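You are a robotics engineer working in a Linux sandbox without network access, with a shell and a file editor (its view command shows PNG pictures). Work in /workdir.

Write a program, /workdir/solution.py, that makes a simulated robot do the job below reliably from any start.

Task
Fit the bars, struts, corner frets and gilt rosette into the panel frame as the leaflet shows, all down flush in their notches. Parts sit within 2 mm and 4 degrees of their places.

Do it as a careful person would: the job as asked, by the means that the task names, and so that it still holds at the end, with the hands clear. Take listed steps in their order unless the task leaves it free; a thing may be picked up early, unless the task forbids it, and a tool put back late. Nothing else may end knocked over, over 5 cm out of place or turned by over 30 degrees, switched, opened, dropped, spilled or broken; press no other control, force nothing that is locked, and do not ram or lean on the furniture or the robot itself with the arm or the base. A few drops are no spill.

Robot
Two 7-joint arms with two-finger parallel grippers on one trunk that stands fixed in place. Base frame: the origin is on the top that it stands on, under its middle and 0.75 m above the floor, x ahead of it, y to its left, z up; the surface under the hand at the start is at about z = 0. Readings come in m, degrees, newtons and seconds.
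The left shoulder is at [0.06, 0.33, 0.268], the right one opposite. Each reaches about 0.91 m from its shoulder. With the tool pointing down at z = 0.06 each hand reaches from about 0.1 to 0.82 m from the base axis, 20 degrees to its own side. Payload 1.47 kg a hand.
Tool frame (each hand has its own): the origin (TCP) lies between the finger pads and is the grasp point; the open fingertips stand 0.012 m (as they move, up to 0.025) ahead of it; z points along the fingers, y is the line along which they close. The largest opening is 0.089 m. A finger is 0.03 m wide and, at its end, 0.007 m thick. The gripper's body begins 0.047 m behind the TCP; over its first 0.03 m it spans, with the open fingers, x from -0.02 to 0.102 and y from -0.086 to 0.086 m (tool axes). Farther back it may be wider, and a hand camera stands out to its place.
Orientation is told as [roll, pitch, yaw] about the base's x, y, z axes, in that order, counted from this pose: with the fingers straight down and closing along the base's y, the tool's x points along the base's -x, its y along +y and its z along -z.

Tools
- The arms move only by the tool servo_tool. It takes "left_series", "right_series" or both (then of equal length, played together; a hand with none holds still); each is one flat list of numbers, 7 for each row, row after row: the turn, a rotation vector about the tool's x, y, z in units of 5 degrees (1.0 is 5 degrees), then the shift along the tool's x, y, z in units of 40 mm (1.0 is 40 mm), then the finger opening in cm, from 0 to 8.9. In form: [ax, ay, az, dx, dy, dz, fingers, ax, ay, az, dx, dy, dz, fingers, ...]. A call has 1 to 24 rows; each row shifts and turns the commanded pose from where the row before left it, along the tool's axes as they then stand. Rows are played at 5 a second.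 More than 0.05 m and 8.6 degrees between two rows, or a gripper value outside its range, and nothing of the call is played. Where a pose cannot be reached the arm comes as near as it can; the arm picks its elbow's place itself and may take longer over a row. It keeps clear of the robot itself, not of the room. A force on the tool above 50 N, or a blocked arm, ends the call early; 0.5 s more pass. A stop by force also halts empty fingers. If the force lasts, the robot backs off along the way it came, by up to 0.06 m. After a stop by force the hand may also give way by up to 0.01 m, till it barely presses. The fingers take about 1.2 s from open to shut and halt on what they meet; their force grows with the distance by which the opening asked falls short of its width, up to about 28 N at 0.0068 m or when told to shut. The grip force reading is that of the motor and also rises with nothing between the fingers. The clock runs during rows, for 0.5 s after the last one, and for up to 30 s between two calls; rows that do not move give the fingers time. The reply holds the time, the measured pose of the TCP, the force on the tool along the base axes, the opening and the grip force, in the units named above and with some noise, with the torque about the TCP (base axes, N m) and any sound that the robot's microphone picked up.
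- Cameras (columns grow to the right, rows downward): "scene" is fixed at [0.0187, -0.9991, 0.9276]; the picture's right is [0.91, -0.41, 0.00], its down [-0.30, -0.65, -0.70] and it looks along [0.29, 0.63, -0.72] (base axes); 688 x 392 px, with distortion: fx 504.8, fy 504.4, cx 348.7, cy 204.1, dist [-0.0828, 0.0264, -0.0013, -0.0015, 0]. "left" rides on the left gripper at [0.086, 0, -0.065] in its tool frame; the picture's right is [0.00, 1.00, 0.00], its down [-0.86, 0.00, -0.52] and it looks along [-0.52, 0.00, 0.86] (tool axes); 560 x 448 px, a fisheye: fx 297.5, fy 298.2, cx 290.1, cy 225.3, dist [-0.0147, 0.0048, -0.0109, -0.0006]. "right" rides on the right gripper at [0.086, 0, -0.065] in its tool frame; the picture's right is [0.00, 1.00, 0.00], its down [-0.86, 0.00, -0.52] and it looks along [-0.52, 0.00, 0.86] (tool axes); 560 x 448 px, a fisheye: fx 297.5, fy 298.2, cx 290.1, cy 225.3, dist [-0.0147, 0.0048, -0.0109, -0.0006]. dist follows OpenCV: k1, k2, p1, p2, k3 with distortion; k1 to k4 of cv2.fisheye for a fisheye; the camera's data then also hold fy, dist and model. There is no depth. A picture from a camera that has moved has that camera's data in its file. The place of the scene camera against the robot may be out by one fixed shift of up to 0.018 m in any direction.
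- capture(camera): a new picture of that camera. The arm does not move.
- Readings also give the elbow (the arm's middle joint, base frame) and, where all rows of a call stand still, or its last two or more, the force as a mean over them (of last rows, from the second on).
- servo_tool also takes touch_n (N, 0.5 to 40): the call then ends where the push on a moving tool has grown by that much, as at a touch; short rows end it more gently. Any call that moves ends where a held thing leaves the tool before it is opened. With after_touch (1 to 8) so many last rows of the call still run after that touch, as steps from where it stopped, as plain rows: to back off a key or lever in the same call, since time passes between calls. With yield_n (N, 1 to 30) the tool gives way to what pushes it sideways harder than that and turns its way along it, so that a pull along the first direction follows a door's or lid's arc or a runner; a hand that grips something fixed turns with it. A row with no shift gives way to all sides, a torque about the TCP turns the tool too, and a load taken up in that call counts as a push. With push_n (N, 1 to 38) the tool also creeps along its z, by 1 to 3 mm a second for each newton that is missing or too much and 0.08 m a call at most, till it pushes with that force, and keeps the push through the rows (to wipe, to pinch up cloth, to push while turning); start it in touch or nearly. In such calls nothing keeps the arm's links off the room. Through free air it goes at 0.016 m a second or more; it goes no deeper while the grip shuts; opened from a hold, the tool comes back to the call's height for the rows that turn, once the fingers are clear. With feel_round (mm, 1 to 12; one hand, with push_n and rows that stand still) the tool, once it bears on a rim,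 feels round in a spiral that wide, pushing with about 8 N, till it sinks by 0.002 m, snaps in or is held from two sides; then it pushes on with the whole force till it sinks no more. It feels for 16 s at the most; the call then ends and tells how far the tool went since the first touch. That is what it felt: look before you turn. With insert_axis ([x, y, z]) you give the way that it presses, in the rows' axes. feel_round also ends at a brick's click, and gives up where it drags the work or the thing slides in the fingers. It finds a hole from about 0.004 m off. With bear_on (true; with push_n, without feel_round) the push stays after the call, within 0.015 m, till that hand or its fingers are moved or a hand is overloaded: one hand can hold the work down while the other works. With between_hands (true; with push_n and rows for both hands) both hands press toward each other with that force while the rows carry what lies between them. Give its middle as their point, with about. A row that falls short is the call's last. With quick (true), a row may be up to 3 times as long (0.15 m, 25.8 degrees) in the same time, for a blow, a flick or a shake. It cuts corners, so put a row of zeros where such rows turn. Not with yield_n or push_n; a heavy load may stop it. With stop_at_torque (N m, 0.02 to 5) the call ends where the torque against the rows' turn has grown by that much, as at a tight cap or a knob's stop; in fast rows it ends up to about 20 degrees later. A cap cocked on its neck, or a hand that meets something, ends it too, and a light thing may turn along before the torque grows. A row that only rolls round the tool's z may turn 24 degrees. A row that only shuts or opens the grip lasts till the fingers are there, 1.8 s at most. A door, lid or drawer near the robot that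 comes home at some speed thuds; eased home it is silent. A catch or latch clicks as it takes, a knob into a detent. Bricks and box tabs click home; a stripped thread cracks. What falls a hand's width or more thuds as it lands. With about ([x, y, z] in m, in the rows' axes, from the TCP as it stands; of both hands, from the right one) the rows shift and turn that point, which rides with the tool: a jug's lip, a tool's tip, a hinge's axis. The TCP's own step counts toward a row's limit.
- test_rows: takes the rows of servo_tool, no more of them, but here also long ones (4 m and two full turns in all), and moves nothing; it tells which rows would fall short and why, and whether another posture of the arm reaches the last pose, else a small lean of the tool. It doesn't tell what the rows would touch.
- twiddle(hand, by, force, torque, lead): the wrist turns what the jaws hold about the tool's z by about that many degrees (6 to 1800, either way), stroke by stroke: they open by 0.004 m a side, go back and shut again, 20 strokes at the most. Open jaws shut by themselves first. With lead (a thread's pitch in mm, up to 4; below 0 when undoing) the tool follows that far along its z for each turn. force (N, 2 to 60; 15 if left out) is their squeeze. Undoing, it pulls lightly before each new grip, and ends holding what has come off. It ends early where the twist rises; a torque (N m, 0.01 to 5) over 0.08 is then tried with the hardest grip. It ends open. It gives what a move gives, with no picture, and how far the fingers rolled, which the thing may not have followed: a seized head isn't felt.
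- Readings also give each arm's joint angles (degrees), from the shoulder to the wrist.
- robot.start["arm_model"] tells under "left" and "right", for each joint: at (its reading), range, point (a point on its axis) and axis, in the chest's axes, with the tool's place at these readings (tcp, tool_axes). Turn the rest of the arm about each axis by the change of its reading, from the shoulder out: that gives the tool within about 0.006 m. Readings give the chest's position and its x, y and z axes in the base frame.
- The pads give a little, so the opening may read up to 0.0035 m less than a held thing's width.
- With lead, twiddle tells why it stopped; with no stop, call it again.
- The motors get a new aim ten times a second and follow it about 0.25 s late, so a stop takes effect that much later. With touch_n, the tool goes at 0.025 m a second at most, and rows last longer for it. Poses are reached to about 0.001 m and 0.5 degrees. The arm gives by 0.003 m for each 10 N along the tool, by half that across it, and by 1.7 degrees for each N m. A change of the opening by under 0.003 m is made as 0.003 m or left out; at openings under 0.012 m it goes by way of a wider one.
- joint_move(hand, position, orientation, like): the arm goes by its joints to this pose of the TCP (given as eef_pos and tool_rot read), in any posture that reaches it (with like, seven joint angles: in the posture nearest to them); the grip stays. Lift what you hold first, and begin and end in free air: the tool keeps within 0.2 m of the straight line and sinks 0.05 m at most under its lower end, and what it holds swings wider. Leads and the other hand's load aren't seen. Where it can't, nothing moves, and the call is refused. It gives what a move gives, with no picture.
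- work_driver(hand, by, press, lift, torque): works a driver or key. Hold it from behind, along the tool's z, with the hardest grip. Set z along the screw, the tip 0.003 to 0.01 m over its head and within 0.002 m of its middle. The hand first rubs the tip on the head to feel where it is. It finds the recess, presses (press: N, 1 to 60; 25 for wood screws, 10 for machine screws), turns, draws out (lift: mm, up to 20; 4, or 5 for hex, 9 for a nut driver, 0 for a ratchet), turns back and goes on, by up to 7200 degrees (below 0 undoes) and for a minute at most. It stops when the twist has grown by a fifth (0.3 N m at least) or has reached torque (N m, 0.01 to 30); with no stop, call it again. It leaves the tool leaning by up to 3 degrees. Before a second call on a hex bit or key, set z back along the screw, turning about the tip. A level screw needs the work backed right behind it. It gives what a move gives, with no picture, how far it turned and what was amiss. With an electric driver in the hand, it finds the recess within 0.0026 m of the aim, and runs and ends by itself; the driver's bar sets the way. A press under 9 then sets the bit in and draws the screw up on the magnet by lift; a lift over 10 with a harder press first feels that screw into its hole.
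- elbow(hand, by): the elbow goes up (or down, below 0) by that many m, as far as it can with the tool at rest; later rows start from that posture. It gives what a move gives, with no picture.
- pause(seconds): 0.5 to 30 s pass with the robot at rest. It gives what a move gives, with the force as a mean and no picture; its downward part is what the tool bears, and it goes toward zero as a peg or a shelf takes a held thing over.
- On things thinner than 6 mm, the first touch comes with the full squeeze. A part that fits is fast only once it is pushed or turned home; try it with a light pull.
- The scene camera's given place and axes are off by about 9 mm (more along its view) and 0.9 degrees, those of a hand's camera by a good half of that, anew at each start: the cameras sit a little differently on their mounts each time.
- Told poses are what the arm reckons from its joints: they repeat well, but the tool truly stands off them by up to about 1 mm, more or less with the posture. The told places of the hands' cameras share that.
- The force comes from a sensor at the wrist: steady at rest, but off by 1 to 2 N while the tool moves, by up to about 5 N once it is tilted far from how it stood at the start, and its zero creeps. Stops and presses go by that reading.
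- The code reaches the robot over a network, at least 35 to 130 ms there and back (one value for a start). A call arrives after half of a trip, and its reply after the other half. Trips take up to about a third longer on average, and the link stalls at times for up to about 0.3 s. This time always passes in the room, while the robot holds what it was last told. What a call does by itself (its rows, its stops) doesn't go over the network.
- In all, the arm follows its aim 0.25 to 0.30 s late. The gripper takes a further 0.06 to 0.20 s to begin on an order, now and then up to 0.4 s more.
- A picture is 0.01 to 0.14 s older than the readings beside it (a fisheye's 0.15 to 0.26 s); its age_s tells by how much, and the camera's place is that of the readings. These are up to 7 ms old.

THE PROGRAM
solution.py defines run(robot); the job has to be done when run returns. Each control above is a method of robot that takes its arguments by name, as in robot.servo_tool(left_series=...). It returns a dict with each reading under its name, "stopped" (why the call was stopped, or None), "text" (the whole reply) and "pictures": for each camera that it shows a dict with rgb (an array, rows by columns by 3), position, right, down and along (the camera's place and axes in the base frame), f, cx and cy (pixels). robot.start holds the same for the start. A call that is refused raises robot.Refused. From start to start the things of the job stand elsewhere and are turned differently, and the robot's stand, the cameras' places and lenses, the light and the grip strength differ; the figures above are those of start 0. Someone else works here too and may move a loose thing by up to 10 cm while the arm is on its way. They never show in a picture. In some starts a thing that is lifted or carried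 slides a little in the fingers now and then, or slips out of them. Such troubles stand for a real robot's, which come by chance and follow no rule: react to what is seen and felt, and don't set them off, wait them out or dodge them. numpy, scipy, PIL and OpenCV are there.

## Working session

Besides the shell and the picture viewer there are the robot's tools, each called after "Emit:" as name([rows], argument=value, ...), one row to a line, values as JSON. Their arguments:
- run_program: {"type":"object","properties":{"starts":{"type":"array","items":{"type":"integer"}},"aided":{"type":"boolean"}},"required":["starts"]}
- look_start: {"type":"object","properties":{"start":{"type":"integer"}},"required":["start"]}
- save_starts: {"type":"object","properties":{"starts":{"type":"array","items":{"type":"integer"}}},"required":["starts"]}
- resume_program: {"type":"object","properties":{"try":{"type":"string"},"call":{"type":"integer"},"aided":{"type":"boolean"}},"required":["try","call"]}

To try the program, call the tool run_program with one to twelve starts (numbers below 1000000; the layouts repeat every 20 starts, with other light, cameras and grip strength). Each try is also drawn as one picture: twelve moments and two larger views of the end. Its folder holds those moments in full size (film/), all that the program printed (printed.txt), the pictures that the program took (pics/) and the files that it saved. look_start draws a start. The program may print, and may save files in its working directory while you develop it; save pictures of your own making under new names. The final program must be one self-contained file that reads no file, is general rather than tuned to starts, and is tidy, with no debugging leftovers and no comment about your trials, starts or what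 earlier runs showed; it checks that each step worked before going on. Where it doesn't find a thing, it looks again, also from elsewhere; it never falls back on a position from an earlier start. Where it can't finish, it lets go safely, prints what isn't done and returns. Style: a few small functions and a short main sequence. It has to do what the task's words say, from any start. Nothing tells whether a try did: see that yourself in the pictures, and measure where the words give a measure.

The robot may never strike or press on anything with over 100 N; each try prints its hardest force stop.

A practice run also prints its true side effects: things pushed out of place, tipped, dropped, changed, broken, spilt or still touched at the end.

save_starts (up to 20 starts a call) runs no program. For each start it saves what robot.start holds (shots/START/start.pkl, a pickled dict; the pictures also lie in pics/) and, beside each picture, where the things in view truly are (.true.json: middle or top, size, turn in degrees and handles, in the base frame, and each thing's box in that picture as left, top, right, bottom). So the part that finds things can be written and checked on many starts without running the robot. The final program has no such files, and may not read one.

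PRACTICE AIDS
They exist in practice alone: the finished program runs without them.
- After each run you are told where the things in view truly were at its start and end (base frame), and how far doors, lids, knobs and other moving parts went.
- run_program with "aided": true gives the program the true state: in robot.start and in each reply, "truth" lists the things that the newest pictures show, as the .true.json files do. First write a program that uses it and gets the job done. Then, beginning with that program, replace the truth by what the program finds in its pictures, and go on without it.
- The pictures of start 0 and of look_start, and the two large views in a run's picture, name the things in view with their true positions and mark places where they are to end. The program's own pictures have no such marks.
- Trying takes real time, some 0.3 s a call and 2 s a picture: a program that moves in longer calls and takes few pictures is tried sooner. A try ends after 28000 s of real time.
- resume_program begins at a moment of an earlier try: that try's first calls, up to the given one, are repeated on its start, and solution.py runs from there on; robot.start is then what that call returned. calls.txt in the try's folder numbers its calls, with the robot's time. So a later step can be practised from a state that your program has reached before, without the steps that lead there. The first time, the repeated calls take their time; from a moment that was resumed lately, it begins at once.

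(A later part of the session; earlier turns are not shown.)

Emit:
run_program(starts=[132,133,134,135,136,137,138,139,140,141,142,143])

```text
start 132: the program ran to its end; ended at 991 s after 592 calls; force stops 0; side effects: none; picture: runs/037_start132/film.png
truly, at the start (base frame, m): notched bar middle [0.348, 0.209, 0.021], turned 0.0 degrees; notched bar middle [0.348, 0.309, 0.021], turned 1.0 degrees; bridging bar middle [0.338, 0.259, 0.021], turned -1.0 degrees; bridging bar middle [0.362, 0.378, 0.021], turned -177.0 degrees; short strut middle [0.443, -0.156, 0.021], turned 2.0 degrees; short strut middle [0.443, -0.206, 0.021], turned -2.0 degrees; short strut middle [0.37, -0.316, 0.021], turned 59.0 degrees; short strut middle [0.435, -0.344, 0.021], turned 103.0 degrees; corner fret middle [0.153, -0.094, 0.013], turned 107.0 degrees; corner fret middle [0.338, -0.246, 0.021], turned 180.0 degrees; corner fret middle [0.263, -0.351, 0.021], turned -25.0 degrees; corner fret middle [0.319, -0.134, 0.021], turned -21.0 degrees; gilt rosette middle [0.186, -0.246, 0.028], turned 60.0 degrees; lattice panel leaflet middle [0.623, 0.008, 0.133], turned -89.0 degrees; panel frame middle [0.338, 0.024, 0.023], turned -90.0 degrees; green work board middle [0.338, 0.024, 0.006], turned -90.0 degrees
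truly, at the end (base frame, m): notched bar middle [0.296, 0.024, 0.025], turned -90.0 degrees; notched bar middle [0.38, 0.025, 0.025], turned -90.0 degrees; bridging bar middle [0.338, 0.067, 0.025], turned 0.0 degrees; bridging bar middle [0.338, -0.017, 0.025], turned -180.0 degrees; short strut middle [0.338, 0.104, 0.025], turned 90.0 degrees; short strut middle [0.417, 0.025, 0.025], turned 0.0 degrees; short strut middle [0.338, -0.055, 0.025], turned 90.0 degrees; short strut middle [0.259, 0.025, 0.025], turned 180.0 degrees; corner fret middle [0.244, 0.119, 0.025], turned 90.0 degrees; corner fret middle [0.244, -0.07, 0.025], turned 180.0 degrees; corner fret middle [0.432, 0.119, 0.025], turned 0.0 degrees; corner fret middle [0.432, -0.07, 0.025], turned -90.0 degrees; gilt rosette middle [0.338, 0.025, 0.032], turned 91.0 degrees; paper cup middle [0.24, -0.52, 0.075], turned -105.0 degrees; sip flap middle [0.338, -0.538, 0.018], turned to 0.0 degrees (shut 0.0, open 184.0); cup lid middle [0.365, -0.545, 0.009], turned -105.0 degrees
truly, parts that move: sip flap turns from 0 (shut) to 184 (open) degrees: 0 at the start, 0 to 0 on the way, 0 at the end
Looking again: stopped in row 3 (left hand): the held thing left the tool; the commanded pose is now the measured one.
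Looking again: the left hand finds no strut to take.
Looking again: the corner fret has slid in the fingers.
Not fitted: nothing

start 133: the program ran to its end; ended at 796 s after 481 calls; force stops 0; side effects: none; picture: runs/037_start133/film.png
truly, at the start (base frame, m): notched bar middle [0.348, 0.159, 0.021], turned 0.0 degrees; notched bar middle [0.348, 0.259, 0.021], turned 1.0 degrees; bridging bar middle [0.338, 0.209, 0.021], turned -1.0 degrees; bridging bar middle [0.358, 0.309, 0.021], turned 0.0 degrees; short strut middle [0.443, -0.206, 0.021], turned 2.0 degrees; short strut middle [0.443, -0.256, 0.021], turned -2.0 degrees; short strut middle [0.455, -0.282, 0.021], turned -172.0 degrees; short strut middle [0.402, -0.359, 0.021], turned 33.0 degrees; corner fret middle [0.338, -0.216, 0.021], turned -90.0 degrees; corner fret middle [0.329, -0.389, 0.021], turned -174.0 degrees; corner fret middle [0.494, -0.404, 0.021], turned -93.0 degrees; corner fret middle [0.227, -0.244, 0.021], turned -20.0 degrees; gilt rosette middle [0.19, -0.367, 0.028], turned 141.0 degrees; paper cup middle [0.235, -0.69, 0.075], turned -80.0 degrees; paper cup middle [0.24, -0.57, 0.075], turned -105.0 degrees; lattice panel leaflet middle [0.617, -0.056, 0.133], turned -92.0 degrees
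truly, at the end (base frame, m): notched bar middle [0.38, -0.025, 0.025], turned -90.0 degrees; notched bar middle [0.296, -0.025, 0.025], turned -90.0 degrees; bridging bar middle [0.338, 0.017, 0.025], turned 0.0 degrees; bridging bar middle [0.338, -0.067, 0.025], turned 0.0 degrees; short strut middle [0.417, -0.025, 0.025], turned 0.0 degrees; short strut middle [0.259, -0.025, 0.025], turned 0.0 degrees; short strut middle [0.338, -0.104, 0.025], turned -90.0 degrees; short strut middle [0.338, 0.054, 0.025], turned 90.0 degrees; corner fret middle [0.432, -0.119, 0.025], turned -90.0 degrees; corner fret middle [0.244, -0.12, 0.025], turned -180.0 degrees; corner fret middle [0.432, 0.069, 0.025], turned 0.0 degrees; corner fret middle [0.243, 0.069, 0.025], turned 90.0 degrees; gilt rosette middle [0.338, -0.025, 0.032], turned -180.0 degrees; paper cup middle [0.24, -0.57, 0.075], turned -105.0 degrees; sip flap middle [0.338, -0.588, 0.018], turned to 0.0 degrees (shut 0.0, open 184.0); cup lid middle [0.365, -0.595, 0.009], turned -105.0 degrees
truly, parts that move: sip flap turns from 0 (shut) to 184 (open) degrees: 0 at the start, 0 to 0 on the way, 0 at the end
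Looking again: the left hand finds no strut to take.
Looking again: the fingers missed the corner fret.
Not fitted: nothing

start 134: the program ran to its end; ended at 702 s after 420 calls; force stops 0; side effects: none; picture: runs/037_start134/film.png
truly, at the start (base frame, m): notched bar middle [0.398, 0.159, 0.021], turned 0.0 degrees; notched bar middle [0.398, 0.259, 0.021], turned 1.0 degrees; bridging bar middle [0.388, 0.209, 0.021], turned -1.0 degrees; bridging bar middle [0.408, 0.309, 0.021], turned 0.0 degrees; short strut middle [0.493, -0.206, 0.021], turned 2.0 degrees; short strut middle [0.493, -0.256, 0.021], turned -2.0 degrees; short strut middle [0.507, -0.304, 0.021], turned 76.0 degrees; short strut middle [0.513, -0.393, 0.021], turned 106.0 degrees; corner fret middle [0.361, -0.423, 0.018], turned 88.0 degrees; corner fret middle [0.403, -0.297, 0.021], turned 6.0 degrees; corner fret middle [0.447, -0.444, 0.009], turned 171.0 degrees; corner fret middle [0.318, -0.216, 0.021], turned 90.0 degrees; gilt rosette middle [0.264, -0.337, 0.028], turned 11.0 degrees; lattice panel leaflet middle [0.665, -0.076, 0.133], turned -90.0 degrees; panel frame middle [0.388, -0.026, 0.023], turned -90.0 degrees; green work board middle [0.388, -0.026, 0.006], turned -90.0 degrees
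truly, at the end (base frame, m): notched bar middle [0.43, -0.026, 0.025], turned -90.0 degrees; notched bar middle [0.346, -0.026, 0.025], turned -90.0 degrees; bridging bar middle [0.388, 0.016, 0.025], turned 0.0 degrees; bridging bar middle [0.388, -0.068, 0.025], turned 0.0 degrees; short strut middle [0.467, -0.026, 0.025], turned 0.0 degrees; short strut middle [0.309, -0.026, 0.025], turned 0.0 degrees; short strut middle [0.388, -0.105, 0.025], turned 90.0 degrees; short strut middle [0.388, 0.053, 0.025], turned 90.0 degrees; corner fret middle [0.482, -0.12, 0.025], turned -91.0 degrees; corner fret middle [0.294, 0.068, 0.025], turned 90.0 degrees; corner fret middle [0.482, 0.068, 0.025], turned 0.0 degrees; corner fret middle [0.294, -0.12, 0.025], turned 179.0 degrees; gilt rosette middle [0.388, -0.026, 0.032], turned 90.0 degrees; paper cup middle [0.29, -0.57, 0.075], turned -105.0 degrees; sip flap middle [0.388, -0.588, 0.018], turned to 0.0 degrees (shut 0.0, open 184.0); cup lid middle [0.415, -0.595, 0.009], turned -105.0 degrees
truly, parts that move: sip flap turns from 0 (shut) to 184 (open) degrees: 0 at the start, 0 to 0 on the way, 0 at the end
Looking again: the left hand finds no strut to take.
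Not fitted: nothing

start 135: the program ran to its end; ended at 686 s after 414 calls; force stops 0; side effects: none; picture: runs/037_start135/film.png
truly, at the start (base frame, m): notched bar middle [0.348, 0.209, 0.021], turned 0.0 degrees; notched bar middle [0.348, 0.309, 0.021], turned 1.0 degrees; bridging bar middle [0.338, 0.259, 0.021], turned -1.0 degrees; bridging bar middle [0.358, 0.359, 0.021], turned 0.0 degrees; short strut middle [0.443, -0.156, 0.021], turned 2.0 degrees; short strut middle [0.443, -0.206, 0.021], turned -2.0 degrees; short strut middle [0.443, -0.256, 0.021], turned 2.0 degrees; short strut middle [0.348, -0.25, 0.021], turned 123.0 degrees; corner fret middle [0.184, -0.155, 0.021], turned 115.0 degrees; corner fret middle [0.403, -0.35, 0.021], turned -105.0 degrees; corner fret middle [0.241, -0.355, 0.021], turned -161.0 degrees; corner fret middle [0.321, -0.172, 0.021], turned 67.0 degrees; gilt rosette middle [0.248, -0.266, 0.028], turned -87.0 degrees; lattice panel leaflet middle [0.61, 0.01, 0.133], turned -90.0 degrees; panel frame middle [0.338, 0.024, 0.023], turned -90.0 degrees; green work board middle [0.338, 0.024, 0.006], turned -90.0 degrees
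truly, at the end (base frame, m): notched bar middle [0.38, 0.025, 0.025], turned -90.0 degrees; notched bar middle [0.296, 0.025, 0.025], turned -90.0 degrees; bridging bar middle [0.338, 0.067, 0.025], turned 0.0 degrees; bridging bar middle [0.338, -0.018, 0.025], turned 0.0 degrees; short strut middle [0.338, -0.055, 0.025], turned 90.0 degrees; short strut middle [0.417, 0.024, 0.025], turned 0.0 degrees; short strut middle [0.338, 0.104, 0.025], turned 90.0 degrees; short strut middle [0.259, 0.024, 0.025], turned 180.0 degrees; corner fret middle [0.244, -0.07, 0.025], turned -179.0 degrees; corner fret middle [0.432, -0.07, 0.025], turned -90.0 degrees; corner fret middle [0.432, 0.118, 0.025], turned 0.0 degrees; corner fret middle [0.244, 0.118, 0.025], turned 89.0 degrees; gilt rosette middle [0.338, 0.025, 0.032], turned -90.0 degrees; paper cup middle [0.24, -0.52, 0.075], turned -105.0 degrees; sip flap middle [0.338, -0.538, 0.018], turned to 0.0 degrees (shut 0.0, open 184.0); cup lid middle [0.365, -0.545, 0.009], turned -105.0 degrees
truly, parts that move: sip flap turns from 0 (shut) to 184 (open) degrees: 0 at the start, 0 to 0 on the way, 0 at the end
Looking again: the left hand finds no strut to take.
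Not fitted: nothing

start 136: the program ran to its end; ended at 699 s after 413 calls; force stops 0; side effects: none; picture: runs/037_start136/film.png
truly, at the start (base frame, m): notched bar middle [0.398, 0.109, 0.021], turned 0.0 degrees; notched bar middle [0.398, 0.209, 0.021], turned 1.0 degrees; bridging bar middle [0.388, 0.159, 0.021], turned -1.0 degrees; bridging bar middle [0.408, 0.259, 0.021], turned 0.0 degrees; short strut middle [0.493, -0.256, 0.021], turned 2.0 degrees; short strut middle [0.493, -0.306, 0.021], turned -2.0 degrees; short strut middle [0.498, -0.338, 0.021], turned -173.0 degrees; short strut middle [0.458, -0.443, 0.021], turned -47.0 degrees; corner fret middle [0.388, -0.266, 0.021], turned -90.0 degrees; corner fret middle [0.388, -0.346, 0.021], turned 180.0 degrees; corner fret middle [0.365, -0.44, 0.021], turned -31.0 degrees; corner fret middle [0.296, -0.238, 0.021], turned -18.0 degrees; gilt rosette middle [0.251, -0.379, 0.028], turned 4.0 degrees; panel frame middle [0.388, -0.076, 0.023], turned -90.0 degrees; lattice panel leaflet middle [0.666, -0.056, 0.133], turned -91.0 degrees; green work board middle [0.388, -0.076, 0.006], turned -90.0 degrees
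truly, at the end (base frame, m): notched bar middle [0.43, -0.075, 0.025], turned -90.0 degrees; notched bar middle [0.346, -0.075, 0.025], turned -90.0 degrees; bridging bar middle [0.388, -0.033, 0.025], turned 0.0 degrees; bridging bar middle [0.388, -0.117, 0.025], turned 0.0 degrees; short strut middle [0.467, -0.075, 0.025], turned 0.0 degrees; short strut middle [0.309, -0.075, 0.025], turned 0.0 degrees; short strut middle [0.388, 0.004, 0.025], turned -90.0 degrees; short strut middle [0.388, -0.154, 0.025], turned -90.0 degrees; corner fret middle [0.482, -0.169, 0.025], turned -89.0 degrees; corner fret middle [0.294, -0.169, 0.025], turned 180.0 degrees; corner fret middle [0.294, 0.019, 0.025], turned 90.0 degrees; corner fret middle [0.482, 0.019, 0.025], turned 0.0 degrees; gilt rosette middle [0.388, -0.075, 0.032], turned 90.0 degrees; paper cup middle [0.29, -0.62, 0.075], turned -105.0 degrees; sip flap middle [0.388, -0.638, 0.018], turned to 0.0 degrees (shut 0.0, open 184.0); cup lid middle [0.415, -0.645, 0.009], turned -105.0 degrees
truly, parts that move: sip flap turns from 0 (shut) to 184 (open) degrees: 0 at the start, 0 to 0 on the way, 0 at the end
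Looking again: the left hand finds no strut to take.
Not fitted: nothing

start 137: the program ran to its end; ended at 836 s after 484 calls; force stops 0; side effects: none; picture: runs/037_start137/film.png
truly, at the start (base frame, m): notched bar middle [0.348, 0.159, 0.021], turned 0.0 degrees; notched bar middle [0.348, 0.259, 0.021], turned 1.0 degrees; bridging bar middle [0.338, 0.209, 0.021], turned -1.0 degrees; bridging bar middle [0.358, 0.309, 0.021], turned 0.0 degrees; short strut middle [0.443, -0.206, 0.021], turned 2.0 degrees; short strut middle [0.414, -0.385, 0.021], turned -29.0 degrees; short strut middle [0.485, -0.286, 0.021], turned -25.0 degrees; short strut middle [0.443, -0.356, 0.021], turned -2.0 degrees; corner fret middle [0.338, -0.216, 0.021], turned -90.0 degrees; corner fret middle [0.364, -0.285, 0.021], turned -18.0 degrees; corner fret middle [0.327, -0.363, 0.021], turned -92.0 degrees; corner fret middle [0.199, -0.266, 0.021], turned 159.0 degrees; gilt rosette middle [0.21, -0.377, 0.028], turned -55.0 degrees; panel frame middle [0.338, -0.026, 0.023], turned -90.0 degrees; green work board middle [0.338, -0.026, 0.006], turned -90.0 degrees; lattice panel leaflet middle [0.619, -0.03, 0.133], turned -92.0 degrees
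truly, at the end (base frame, m): notched bar middle [0.381, -0.025, 0.025], turned -90.0 degrees; notched bar middle [0.296, -0.025, 0.025], turned -90.0 degrees; bridging bar middle [0.339, 0.017, 0.025], turned 0.0 degrees; bridging bar middle [0.338, -0.067, 0.025], turned 0.0 degrees; short strut middle [0.418, -0.026, 0.025], turned 0.0 degrees; short strut middle [0.339, -0.104, 0.025], turned 90.0 degrees; short strut middle [0.26, -0.025, 0.025], turned 0.0 degrees; short strut middle [0.339, 0.054, 0.025], turned 90.0 degrees; corner fret middle [0.432, -0.12, 0.025], turned -90.0 degrees; corner fret middle [0.245, 0.069, 0.025], turned 90.0 degrees; corner fret middle [0.433, 0.069, 0.025], turned 0.0 degrees; corner fret middle [0.244, -0.119, 0.025], turned 180.0 degrees; gilt rosette middle [0.338, -0.025, 0.032], turned 0.0 degrees; paper cup middle [0.24, -0.57, 0.075], turned -105.0 degrees; sip flap middle [0.338, -0.588, 0.018], turned to 0.0 degrees (shut 0.0, open 184.0); cup lid middle [0.365, -0.595, 0.009], turned -105.0 degrees
truly, parts that move: sip flap turns from 0 (shut) to 184 (open) degrees: 0 at the start, 0 to 0 on the way, 0 at the end
Looking again: the left hand finds no strut to take.
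Looking again: the corner fret has slid in the fingers.
Not fitted: nothing

start 138: the program ran to its end; ended at 891 s after 518 calls; force stops 0; side effects: none; picture: runs/037_start138/film.png
truly, at the start (base frame, m): notched bar middle [0.348, 0.209, 0.021], turned 0.0 degrees; notched bar middle [0.398, 0.308, 0.021], turned 10.0 degrees; bridging bar middle [0.307, 0.437, 0.009], turned -175.0 degrees; bridging bar middle [0.358, 0.359, 0.021], turned 0.0 degrees; short strut middle [0.443, -0.156, 0.021], turned 2.0 degrees; short strut middle [0.44, -0.203, 0.021], turned 21.0 degrees; short strut middle [0.379, -0.234, 0.021], turned 89.0 degrees; short strut middle [0.484, -0.258, 0.021], turned 16.0 degrees; corner fret middle [0.338, -0.166, 0.021], turned -90.0 degrees; corner fret middle [0.338, -0.246, 0.021], turned 180.0 degrees; corner fret middle [0.252, -0.232, 0.021], turned -19.0 degrees; corner fret middle [0.268, -0.166, 0.021], turned 90.0 degrees; gilt rosette middle [0.224, -0.333, 0.028], turned 49.0 degrees; lattice panel leaflet middle [0.61, 0.01, 0.133], turned -90.0 degrees; panel frame middle [0.338, 0.024, 0.023], turned -90.0 degrees; green work board middle [0.338, 0.024, 0.006], turned -90.0 degrees
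truly, at the end (base frame, m): notched bar middle [0.38, 0.024, 0.025], turned -90.0 degrees; notched bar middle [0.296, 0.024, 0.025], turned -90.0 degrees; bridging bar middle [0.338, -0.018, 0.025], turned 180.0 degrees; bridging bar middle [0.338, 0.066, 0.025], turned 0.0 degrees; short strut middle [0.417, 0.025, 0.025], turned 0.0 degrees; short strut middle [0.338, 0.104, 0.025], turned 90.0 degrees; short strut middle [0.259, 0.024, 0.025], turned -180.0 degrees; short strut middle [0.338, -0.055, 0.025], turned 90.0 degrees; corner fret middle [0.432, -0.07, 0.025], turned -90.0 degrees; corner fret middle [0.244, -0.07, 0.025], turned 179.0 degrees; corner fret middle [0.432, 0.119, 0.025], turned 0.0 degrees; corner fret middle [0.244, 0.119, 0.025], turned 90.0 degrees; gilt rosette middle [0.339, 0.024, 0.032], turned 90.0 degrees; paper cup middle [0.24, -0.52, 0.075], turned -105.0 degrees; sip flap middle [0.338, -0.538, 0.018], turned to 0.0 degrees (shut 0.0, open 184.0); cup lid middle [0.365, -0.545, 0.009], turned -105.0 degrees
truly, parts that move: sip flap turns from 0 (shut) to 184 (open) degrees: 0 at the start, 0 to 0 on the way, 0 at the end
Looking again: stopped in row 5 (left hand): the held thing left the tool; the commanded pose is now the measured one.
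Looking again: the left hand finds no strut to take.
Looking again: the corner fret has slid in the fingers.
Not fitted: nothing

start 139: the program ran to its end; ended at 881 s after 486 calls; force stops 0; side effects: none; picture: runs/037_start139/film.png
truly, at the start (base frame, m): notched bar middle [0.398, 0.159, 0.021], turned 0.0 degrees; notched bar middle [0.398, 0.259, 0.021], turned 1.0 degrees; bridging bar middle [0.388, 0.209, 0.021], turned -1.0 degrees; bridging bar middle [0.408, 0.309, 0.021], turned 0.0 degrees; short strut middle [0.524, -0.137, 0.021], turned -90.0 degrees; short strut middle [0.493, -0.256, 0.021], turned -2.0 degrees; short strut middle [0.463, -0.283, 0.021], turned 22.0 degrees; short strut middle [0.493, -0.356, 0.021], turned -2.0 degrees; corner fret middle [0.388, -0.216, 0.021], turned -90.0 degrees; corner fret middle [0.384, -0.291, 0.021], turned 96.0 degrees; corner fret middle [0.237, -0.373, 0.021], turned -86.0 degrees; corner fret middle [0.472, -0.435, 0.008], turned -166.0 degrees; gilt rosette middle [0.293, -0.221, 0.028], turned 175.0 degrees; panel frame middle [0.388, -0.026, 0.023], turned -90.0 degrees; green work board middle [0.388, -0.026, 0.006], turned -90.0 degrees; lattice panel leaflet middle [0.669, -0.076, 0.133], turned -91.0 degrees
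truly, at the end (base frame, m): notched bar middle [0.43, -0.026, 0.025], turned -90.0 degrees; notched bar middle [0.346, -0.026, 0.025], turned -90.0 degrees; bridging bar middle [0.388, 0.016, 0.025], turned 0.0 degrees; bridging bar middle [0.388, -0.068, 0.025], turned 0.0 degrees; short strut middle [0.388, -0.105, 0.025], turned -90.0 degrees; short strut middle [0.309, -0.026, 0.025], turned 0.0 degrees; short strut middle [0.388, 0.053, 0.025], turned 90.0 degrees; short strut middle [0.467, -0.026, 0.025], turned 0.0 degrees; corner fret middle [0.482, -0.12, 0.025], turned -89.0 degrees; corner fret middle [0.294, -0.12, 0.025], turned 180.0 degrees; corner fret middle [0.482, 0.068, 0.025], turned 0.0 degrees; corner fret middle [0.294, 0.068, 0.025], turned 90.0 degrees; gilt rosette middle [0.388, -0.026, 0.032], turned 180.0 degrees; paper cup middle [0.29, -0.57, 0.075], turned -105.0 degrees; sip flap middle [0.388, -0.588, 0.018], turned to 0.0 degrees (shut 0.0, open 184.0); cup lid middle [0.415, -0.595, 0.009], turned -105.0 degrees
truly, parts that move: sip flap turns from 0 (shut) to 184 (open) degrees: 0 at the start, 0 to 0 on the way, 0 at the end
Looking again: the fingers missed the bridging bar.
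Looking again: the left hand finds no strut to take.
Not fitted: nothing

start 140: the program ran to its end; ended at 871 s after 523 calls; force stops 0; side effects: none; picture: runs/037_start140/film.png
truly, at the start (base frame, m): notched bar middle [0.348, 0.109, 0.021], turned 0.0 degrees; notched bar middle [0.385, 0.228, 0.021], turned -10.0 degrees; bridging bar middle [0.338, 0.159, 0.021], turned -1.0 degrees; bridging bar middle [0.358, 0.259, 0.021], turned 0.0 degrees; short strut middle [0.443, -0.256, 0.021], turned 2.0 degrees; short strut middle [0.397, -0.433, 0.021], turned 169.0 degrees; short strut middle [0.447, -0.323, 0.021], turned 88.0 degrees; short strut middle [0.443, -0.406, 0.021], turned -2.0 degrees; corner fret middle [0.225, -0.291, 0.021], turned -50.0 degrees; corner fret middle [0.368, -0.34, 0.021], turned 28.0 degrees; corner fret middle [0.311, -0.438, 0.021], turned 104.0 degrees; corner fret middle [0.523, -0.348, 0.009], turned -42.0 degrees; gilt rosette middle [0.203, -0.437, 0.028], turned -82.0 degrees; lattice panel leaflet middle [0.621, -0.08, 0.133], turned -88.0 degrees; panel frame middle [0.338, -0.076, 0.023], turned -90.0 degrees; green work board middle [0.338, -0.076, 0.006], turned -90.0 degrees
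truly, at the end (base frame, m): notched bar middle [0.296, -0.076, 0.025], turned -90.0 degrees; notched bar middle [0.38, -0.075, 0.025], turned -90.0 degrees; bridging bar middle [0.338, -0.033, 0.025], turned 0.0 degrees; bridging bar middle [0.338, -0.118, 0.025], turned 0.0 degrees; short strut middle [0.417, -0.076, 0.025], turned 0.0 degrees; short strut middle [0.258, -0.076, 0.025], turned -180.0 degrees; short strut middle [0.338, -0.155, 0.025], turned 90.0 degrees; short strut middle [0.337, 0.003, 0.025], turned 90.0 degrees; corner fret middle [0.432, -0.17, 0.025], turned -90.0 degrees; corner fret middle [0.243, 0.018, 0.025], turned 90.0 degrees; corner fret middle [0.432, 0.019, 0.025], turned -1.0 degrees; corner fret middle [0.243, -0.17, 0.025], turned 180.0 degrees; gilt rosette middle [0.338, -0.076, 0.032], turned 0.0 degrees; paper cup middle [0.24, -0.62, 0.075], turned -105.0 degrees; sip flap middle [0.338, -0.638, 0.018], turned to 0.0 degrees (shut 0.0, open 184.0); cup lid middle [0.365, -0.645, 0.009], turned -105.0 degrees
truly, parts that move: sip flap turns from 0 (shut) to 184 (open) degrees: 0 at the start, 0 to 0 on the way, 0 at the end
Looking again: stopped in row 3 (left hand): the held thing left the tool; the commanded pose is now the measured one.
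Looking again: the left hand finds no strut to take.
Looking again: the rosette has slid in the fingers.
Not fitted: nothing

start 141: the program ran to its end; ended at 949 s after 531 calls; force stops 0; side effects: none; picture: runs/037_start141/film.png
truly, at the start (base frame, m): notched bar middle [0.398, 0.209, 0.021], turned 0.0 degrees; notched bar middle [0.398, 0.309, 0.021], turned 1.0 degrees; bridging bar middle [0.388, 0.259, 0.021], turned -1.0 degrees; bridging bar middle [0.408, 0.359, 0.021], turned 0.0 degrees; short strut middle [0.493, -0.156, 0.021], turned 2.0 degrees; short strut middle [0.493, -0.206, 0.021], turned -2.0 degrees; short strut middle [0.383, -0.308, 0.021], turned 62.0 degrees; short strut middle [0.458, -0.304, 0.021], turned 25.0 degrees; corner fret middle [0.565, -0.343, 0.017], turned 86.0 degrees; corner fret middle [0.388, -0.246, 0.021], turned 180.0 degrees; corner fret middle [0.363, -0.151, 0.021], turned -13.0 degrees; corner fret middle [0.272, -0.159, 0.021], turned -34.0 degrees; gilt rosette middle [0.233, -0.33, 0.028], turned 46.0 degrees; panel frame middle [0.388, 0.024, 0.023], turned -90.0 degrees; green work board middle [0.388, 0.024, 0.006], turned -90.0 degrees; lattice panel leaflet middle [0.66, 0.01, 0.133], turned -90.0 degrees
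truly, at the end (base frame, m): notched bar middle [0.43, 0.025, 0.025], turned -90.0 degrees; notched bar middle [0.346, 0.025, 0.025], turned -90.0 degrees; bridging bar middle [0.388, 0.067, 0.025], turned 0.0 degrees; bridging bar middle [0.388, -0.017, 0.025], turned 0.0 degrees; short strut middle [0.309, 0.025, 0.025], turned 0.0 degrees; short strut middle [0.468, 0.025, 0.025], turned 0.0 degrees; short strut middle [0.388, -0.054, 0.025], turned 90.0 degrees; short strut middle [0.388, 0.104, 0.025], turned 90.0 degrees; corner fret middle [0.295, 0.119, 0.025], turned 90.0 degrees; corner fret middle [0.294, -0.069, 0.025], turned -180.0 degrees; corner fret middle [0.483, 0.119, 0.025], turned 0.0 degrees; corner fret middle [0.482, -0.07, 0.025], turned -90.0 degrees; gilt rosette middle [0.388, 0.025, 0.032], turned 90.0 degrees; paper cup middle [0.29, -0.52, 0.075], turned -105.0 degrees; sip flap middle [0.388, -0.538, 0.018], turned to 0.0 degrees (shut 0.0, open 184.0); cup lid middle [0.415, -0.545, 0.009], turned -105.0 degrees
truly, parts that move: sip flap turns from 0 (shut) to 184 (open) degrees: 0 at the start, 0 to 0 on the way, 0 at the end
Looking again: the left hand finds no strut to take.
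Looking again: the strut has slid in the fingers.
Looking again: stopped in row 8 (right hand): the held thing left the tool; the commanded pose is now the measured one.
Not fitted: nothing

start 142: the program ran to its end; ended at 701 s after 424 calls; force stops 0; side effects: none; picture: runs/037_start142/film.png
truly, at the start (base frame, m): notched bar middle [0.398, 0.159, 0.021], turned 0.0 degrees; notched bar middle [0.398, 0.259, 0.021], turned 1.0 degrees; bridging bar middle [0.35, 0.218, 0.021], turned 178.0 degrees; bridging bar middle [0.408, 0.309, 0.021], turned 0.0 degrees; short strut middle [0.497, -0.207, 0.021], turned 168.0 degrees; short strut middle [0.486, -0.386, 0.021], turned 152.0 degrees; short strut middle [0.455, -0.286, 0.021], turned 104.0 degrees; short strut middle [0.493, -0.356, 0.021], turned -2.0 degrees; corner fret middle [0.388, -0.216, 0.021], turned -90.0 degrees; corner fret middle [0.369, -0.325, 0.021], turned 159.0 degrees; corner fret middle [0.291, -0.384, 0.021], turned -83.0 degrees; corner fret middle [0.318, -0.216, 0.021], turned 90.0 degrees; gilt rosette middle [0.298, -0.316, 0.028], turned -87.0 degrees; panel frame middle [0.388, -0.026, 0.023], turned -90.0 degrees; green work board middle [0.388, -0.026, 0.006], turned -90.0 degrees; lattice panel leaflet middle [0.66, -0.04, 0.133], turned -90.0 degrees
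truly, at the end (base frame, m): notched bar middle [0.43, -0.025, 0.025], turned -90.0 degrees; notched bar middle [0.346, -0.025, 0.025], turned -90.0 degrees; bridging bar middle [0.388, 0.018, 0.025], turned 180.0 degrees; bridging bar middle [0.388, -0.066, 0.025], turned 0.0 degrees; short strut middle [0.467, -0.024, 0.025], turned -180.0 degrees; short strut middle [0.387, -0.103, 0.025], turned -90.0 degrees; short strut middle [0.308, -0.024, 0.025], turned 180.0 degrees; short strut middle [0.388, 0.055, 0.025], turned 90.0 degrees; corner fret middle [0.482, -0.119, 0.025], turned -90.0 degrees; corner fret middle [0.293, -0.119, 0.025], turned -180.0 degrees; corner fret middle [0.482, 0.07, 0.025], turned 0.0 degrees; corner fret middle [0.294, 0.069, 0.025], turned 90.0 degrees; gilt rosette middle [0.388, -0.025, 0.032], turned -90.0 degrees; paper cup middle [0.29, -0.57, 0.075], turned -105.0 degrees; sip flap middle [0.388, -0.588, 0.018], turned to 0.0 degrees (shut 0.0, open 184.0); cup lid middle [0.415, -0.595, 0.009], turned -105.0 degrees
truly, parts that move: sip flap turns from 0 (shut) to 184 (open) degrees: 0 at the start, 0 to 0 on the way, 0 at the end
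Looking again: the left hand finds no strut to take.
Not fitted: nothing

start 143: the program ran to its end; ended at 836 s after 489 calls; force stops 0; side effects: none; picture: runs/037_start143/film.png
truly, at the start (base frame, m): notched bar middle [0.348, 0.059, 0.021], turned 0.0 degrees; notched bar middle [0.348, 0.159, 0.021], turned 1.0 degrees; bridging bar middle [0.287, 0.126, 0.021], turned -9.0 degrees; bridging bar middle [0.358, 0.209, 0.021], turned 0.0 degrees; short strut middle [0.443, -0.306, 0.021], turned 2.0 degrees; short strut middle [0.443, -0.356, 0.021], turned -2.0 degrees; short strut middle [0.351, -0.345, 0.021], turned -119.0 degrees; short strut middle [0.416, -0.438, 0.021], turned -35.0 degrees; corner fret middle [0.384, -0.539, 0.017], turned -46.0 degrees; corner fret middle [0.347, -0.447, 0.021], turned 88.0 degrees; corner fret middle [0.512, -0.485, 0.016], turned 156.0 degrees; corner fret middle [0.259, -0.305, 0.021], turned 136.0 degrees; gilt rosette middle [0.233, -0.422, 0.028], turned -83.0 degrees; lattice panel leaflet middle [0.623, -0.106, 0.133], turned -91.0 degrees; panel frame middle [0.338, -0.126, 0.023], turned -90.0 degrees; green work board middle [0.338, -0.126, 0.006], turned -90.0 degrees
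truly, at the end (base frame, m): notched bar middle [0.381, -0.125, 0.025], turned -90.0 degrees; notched bar middle [0.296, -0.125, 0.025], turned -90.0 degrees; bridging bar middle [0.339, -0.083, 0.025], turned 0.0 degrees; bridging bar middle [0.339, -0.167, 0.025], turned 0.0 degrees; short strut middle [0.26, -0.125, 0.025], turned 0.0 degrees; short strut middle [0.338, -0.046, 0.025], turned 90.0 degrees; short strut middle [0.338, -0.204, 0.025], turned -90.0 degrees; short strut middle [0.417, -0.125, 0.025], turned 0.0 degrees; corner fret middle [0.433, -0.031, 0.025], turned 0.0 degrees; corner fret middle [0.245, -0.031, 0.025], turned 90.0 degrees; corner fret middle [0.433, -0.219, 0.025], turned -90.0 degrees; corner fret middle [0.244, -0.219, 0.025], turned 180.0 degrees; gilt rosette middle [0.339, -0.125, 0.032], turned 0.0 degrees; paper cup middle [0.24, -0.67, 0.075], turned -105.0 degrees; panel frame middle [0.338, -0.125, 0.023], turned -90.0 degrees; green work board middle [0.338, -0.126, 0.006], turned -90.0 degrees
truly, parts that move: sip flap turns from 0 (shut) to 184 (open) degrees: 0 at the start, 0 to 0 on the way, 0 at the end
Looking again: the left hand finds no strut to take.
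Looking again: the corner fret does not go in.
Not fitted: nothing
```

```bash
cd /workdir; cat > chk.py <<'E'
import numpy as np,sys
# per try: x y yaw (mm, degrees) of 2 notched bars, 2 bridging bars, 4 struts, 4 frets, rosette, as reported at the end
P=[[(42,0),(-42,0)]]*2+[[(0,42),(0,-42)]]*2+[[(79,0),(-79,0),(0,79),(0,-79)]]*4+[[(a*94.1,b*94.1) for a in(1,-1) for b in(1,-1)]]*4+[[(0,0)]]
for line in sys.stdin:
    n,*v=line.split(); v=np.array(v,float).reshape(13,3); d=v[:,:2]-v[:,:2].mean(0)
    k=[int(np.argmin(np.linalg.norm(np.array(p)-q,axis=1))) for p,q in zip(P,d)]
    e=[np.linalg.norm(np.array(p[i])-q) for p,q,i in zip(P,d,k)]
    print(n,'places filled',len({p[i] for p,i in zip(P,k)}),'worst mm %.1f'%max(e),'worst deg',np.abs((v[:,2]+45)%90-45).max())
E
python3 chk.py <<'E'
132 296 24 -90 380 25 -90 338 67 0 338 -17 -180 338 104 90 417 25 0 338 -55 90 259 25 180 244 119 90 244 -70 180 432 119 0 432 -70 -90 338 25 91
133 380 -25 -90 296 -25 -90 338 17 0 338 -67 0 417 -25 0 259 -25 0 338 -104 -90 338 54 90 432 -119 -90 244 -120 -180 432 69 0 243 69 90 338 -25 -180
134 430 -26 -90 346 -26 -90 388 16 0 388 -68 0 467 -26 0 309 -26 0 388 -105 90 388 53 90 482 -120 -91 294 68 90 482 68 0 294 -120 179 388 -26 90
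135 380 25 -90 296 25 -90 338 67 0 338 -18 0 338 -55 90 417 24 0 338 104 90 259 24 180 244 -70 -179 432 -70 -90 432 118 0 244 118 89 338 25 -90
136 430 -75 -90 346 -75 -90 388 -33 0 388 -117 0 467 -75 0 309 -75 0 388 4 -90 388 -154 -90 482 -169 -89 294 -169 180 294 19 90 482 19 0 388 -75 90
137 381 -25 -90 296 -25 -90 339 17 0 338 -67 0 418 -26 0 339 -104 90 260 -25 0 339 54 90 432 -120 -90 245 69 90 433 69 0 244 -119 180 338 -25 0
138 380 24 -90 296 24 -90 338 -18 180 338 66 0 417 25 0 338 104 90 259 24 -180 338 -55 90 432 -70 -90 244 -70 179 432 119 0 244 119 90 339 24 90
139 430 -26 -90 346 -26 -90 388 16 0 388 -68 0 388 -105 -90 309 -26 0 388 53 90 467 -26 0 482 -120 -89 294 -120 180 482 68 0 294 68 90 388 -26 180
140 296 -76 -90 380 -75 -90 338 -33 0 338 -118 0 417 -76 0 258 -76 -180 338 -155 90 337 3 90 432 -170 -90 243 18 90 432 19 -1 243 -170 180 338 -76 0
141 430 25 -90 346 25 -90 388 67 0 388 -17 0 309 25 0 468 25 0 388 -54 90 388 104 90 295 119 90 294 -69 -180 483 119 0 482 -70 -90 388 25 90
142 430 -25 -90 346 -25 -90 388 18 180 388 -66 0 467 -24 -180 387 -103 -90 308 -24 180 388 55 90 482 -119 -90 293 -119 -180 482 70 0 294 69 90 388 -25 -90
143 381 -125 -90 296 -125 -90 339 -83 0 339 -167 0 260 -125 0 338 -46 90 338 -204 -90 417 -125 0 433 -31 0 245 -31 90 433 -219 -90 244 -219 180 339 -125 0
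E
md5sum solution.py
```

```text
132 places filled 13 worst mm 0.7 worst deg 1.0
133 places filled 13 worst mm 0.8 worst deg 0.0
134 places filled 13 worst mm 0.1 worst deg 1.0
135 places filled 13 worst mm 0.6 worst deg 1.0
136 places filled 13 worst mm 0.1 worst deg 1.0
137 places filled 13 worst mm 1.0 worst deg 0.0
138 places filled 13 worst mm 1.0 worst deg 1.0
139 places filled 13 worst mm 0.1 worst deg 1.0
140 places filled 13 worst mm 0.8 worst deg 1.0
141 places filled 13 worst mm 0.9 worst deg 0.0
142 places filled 13 worst mm 0.9 worst deg 0.0
143 places filled 13 worst mm 0.6 worst deg 0.0
e52f5004b49fad5289a07da8f7d9d283  solution.py
```

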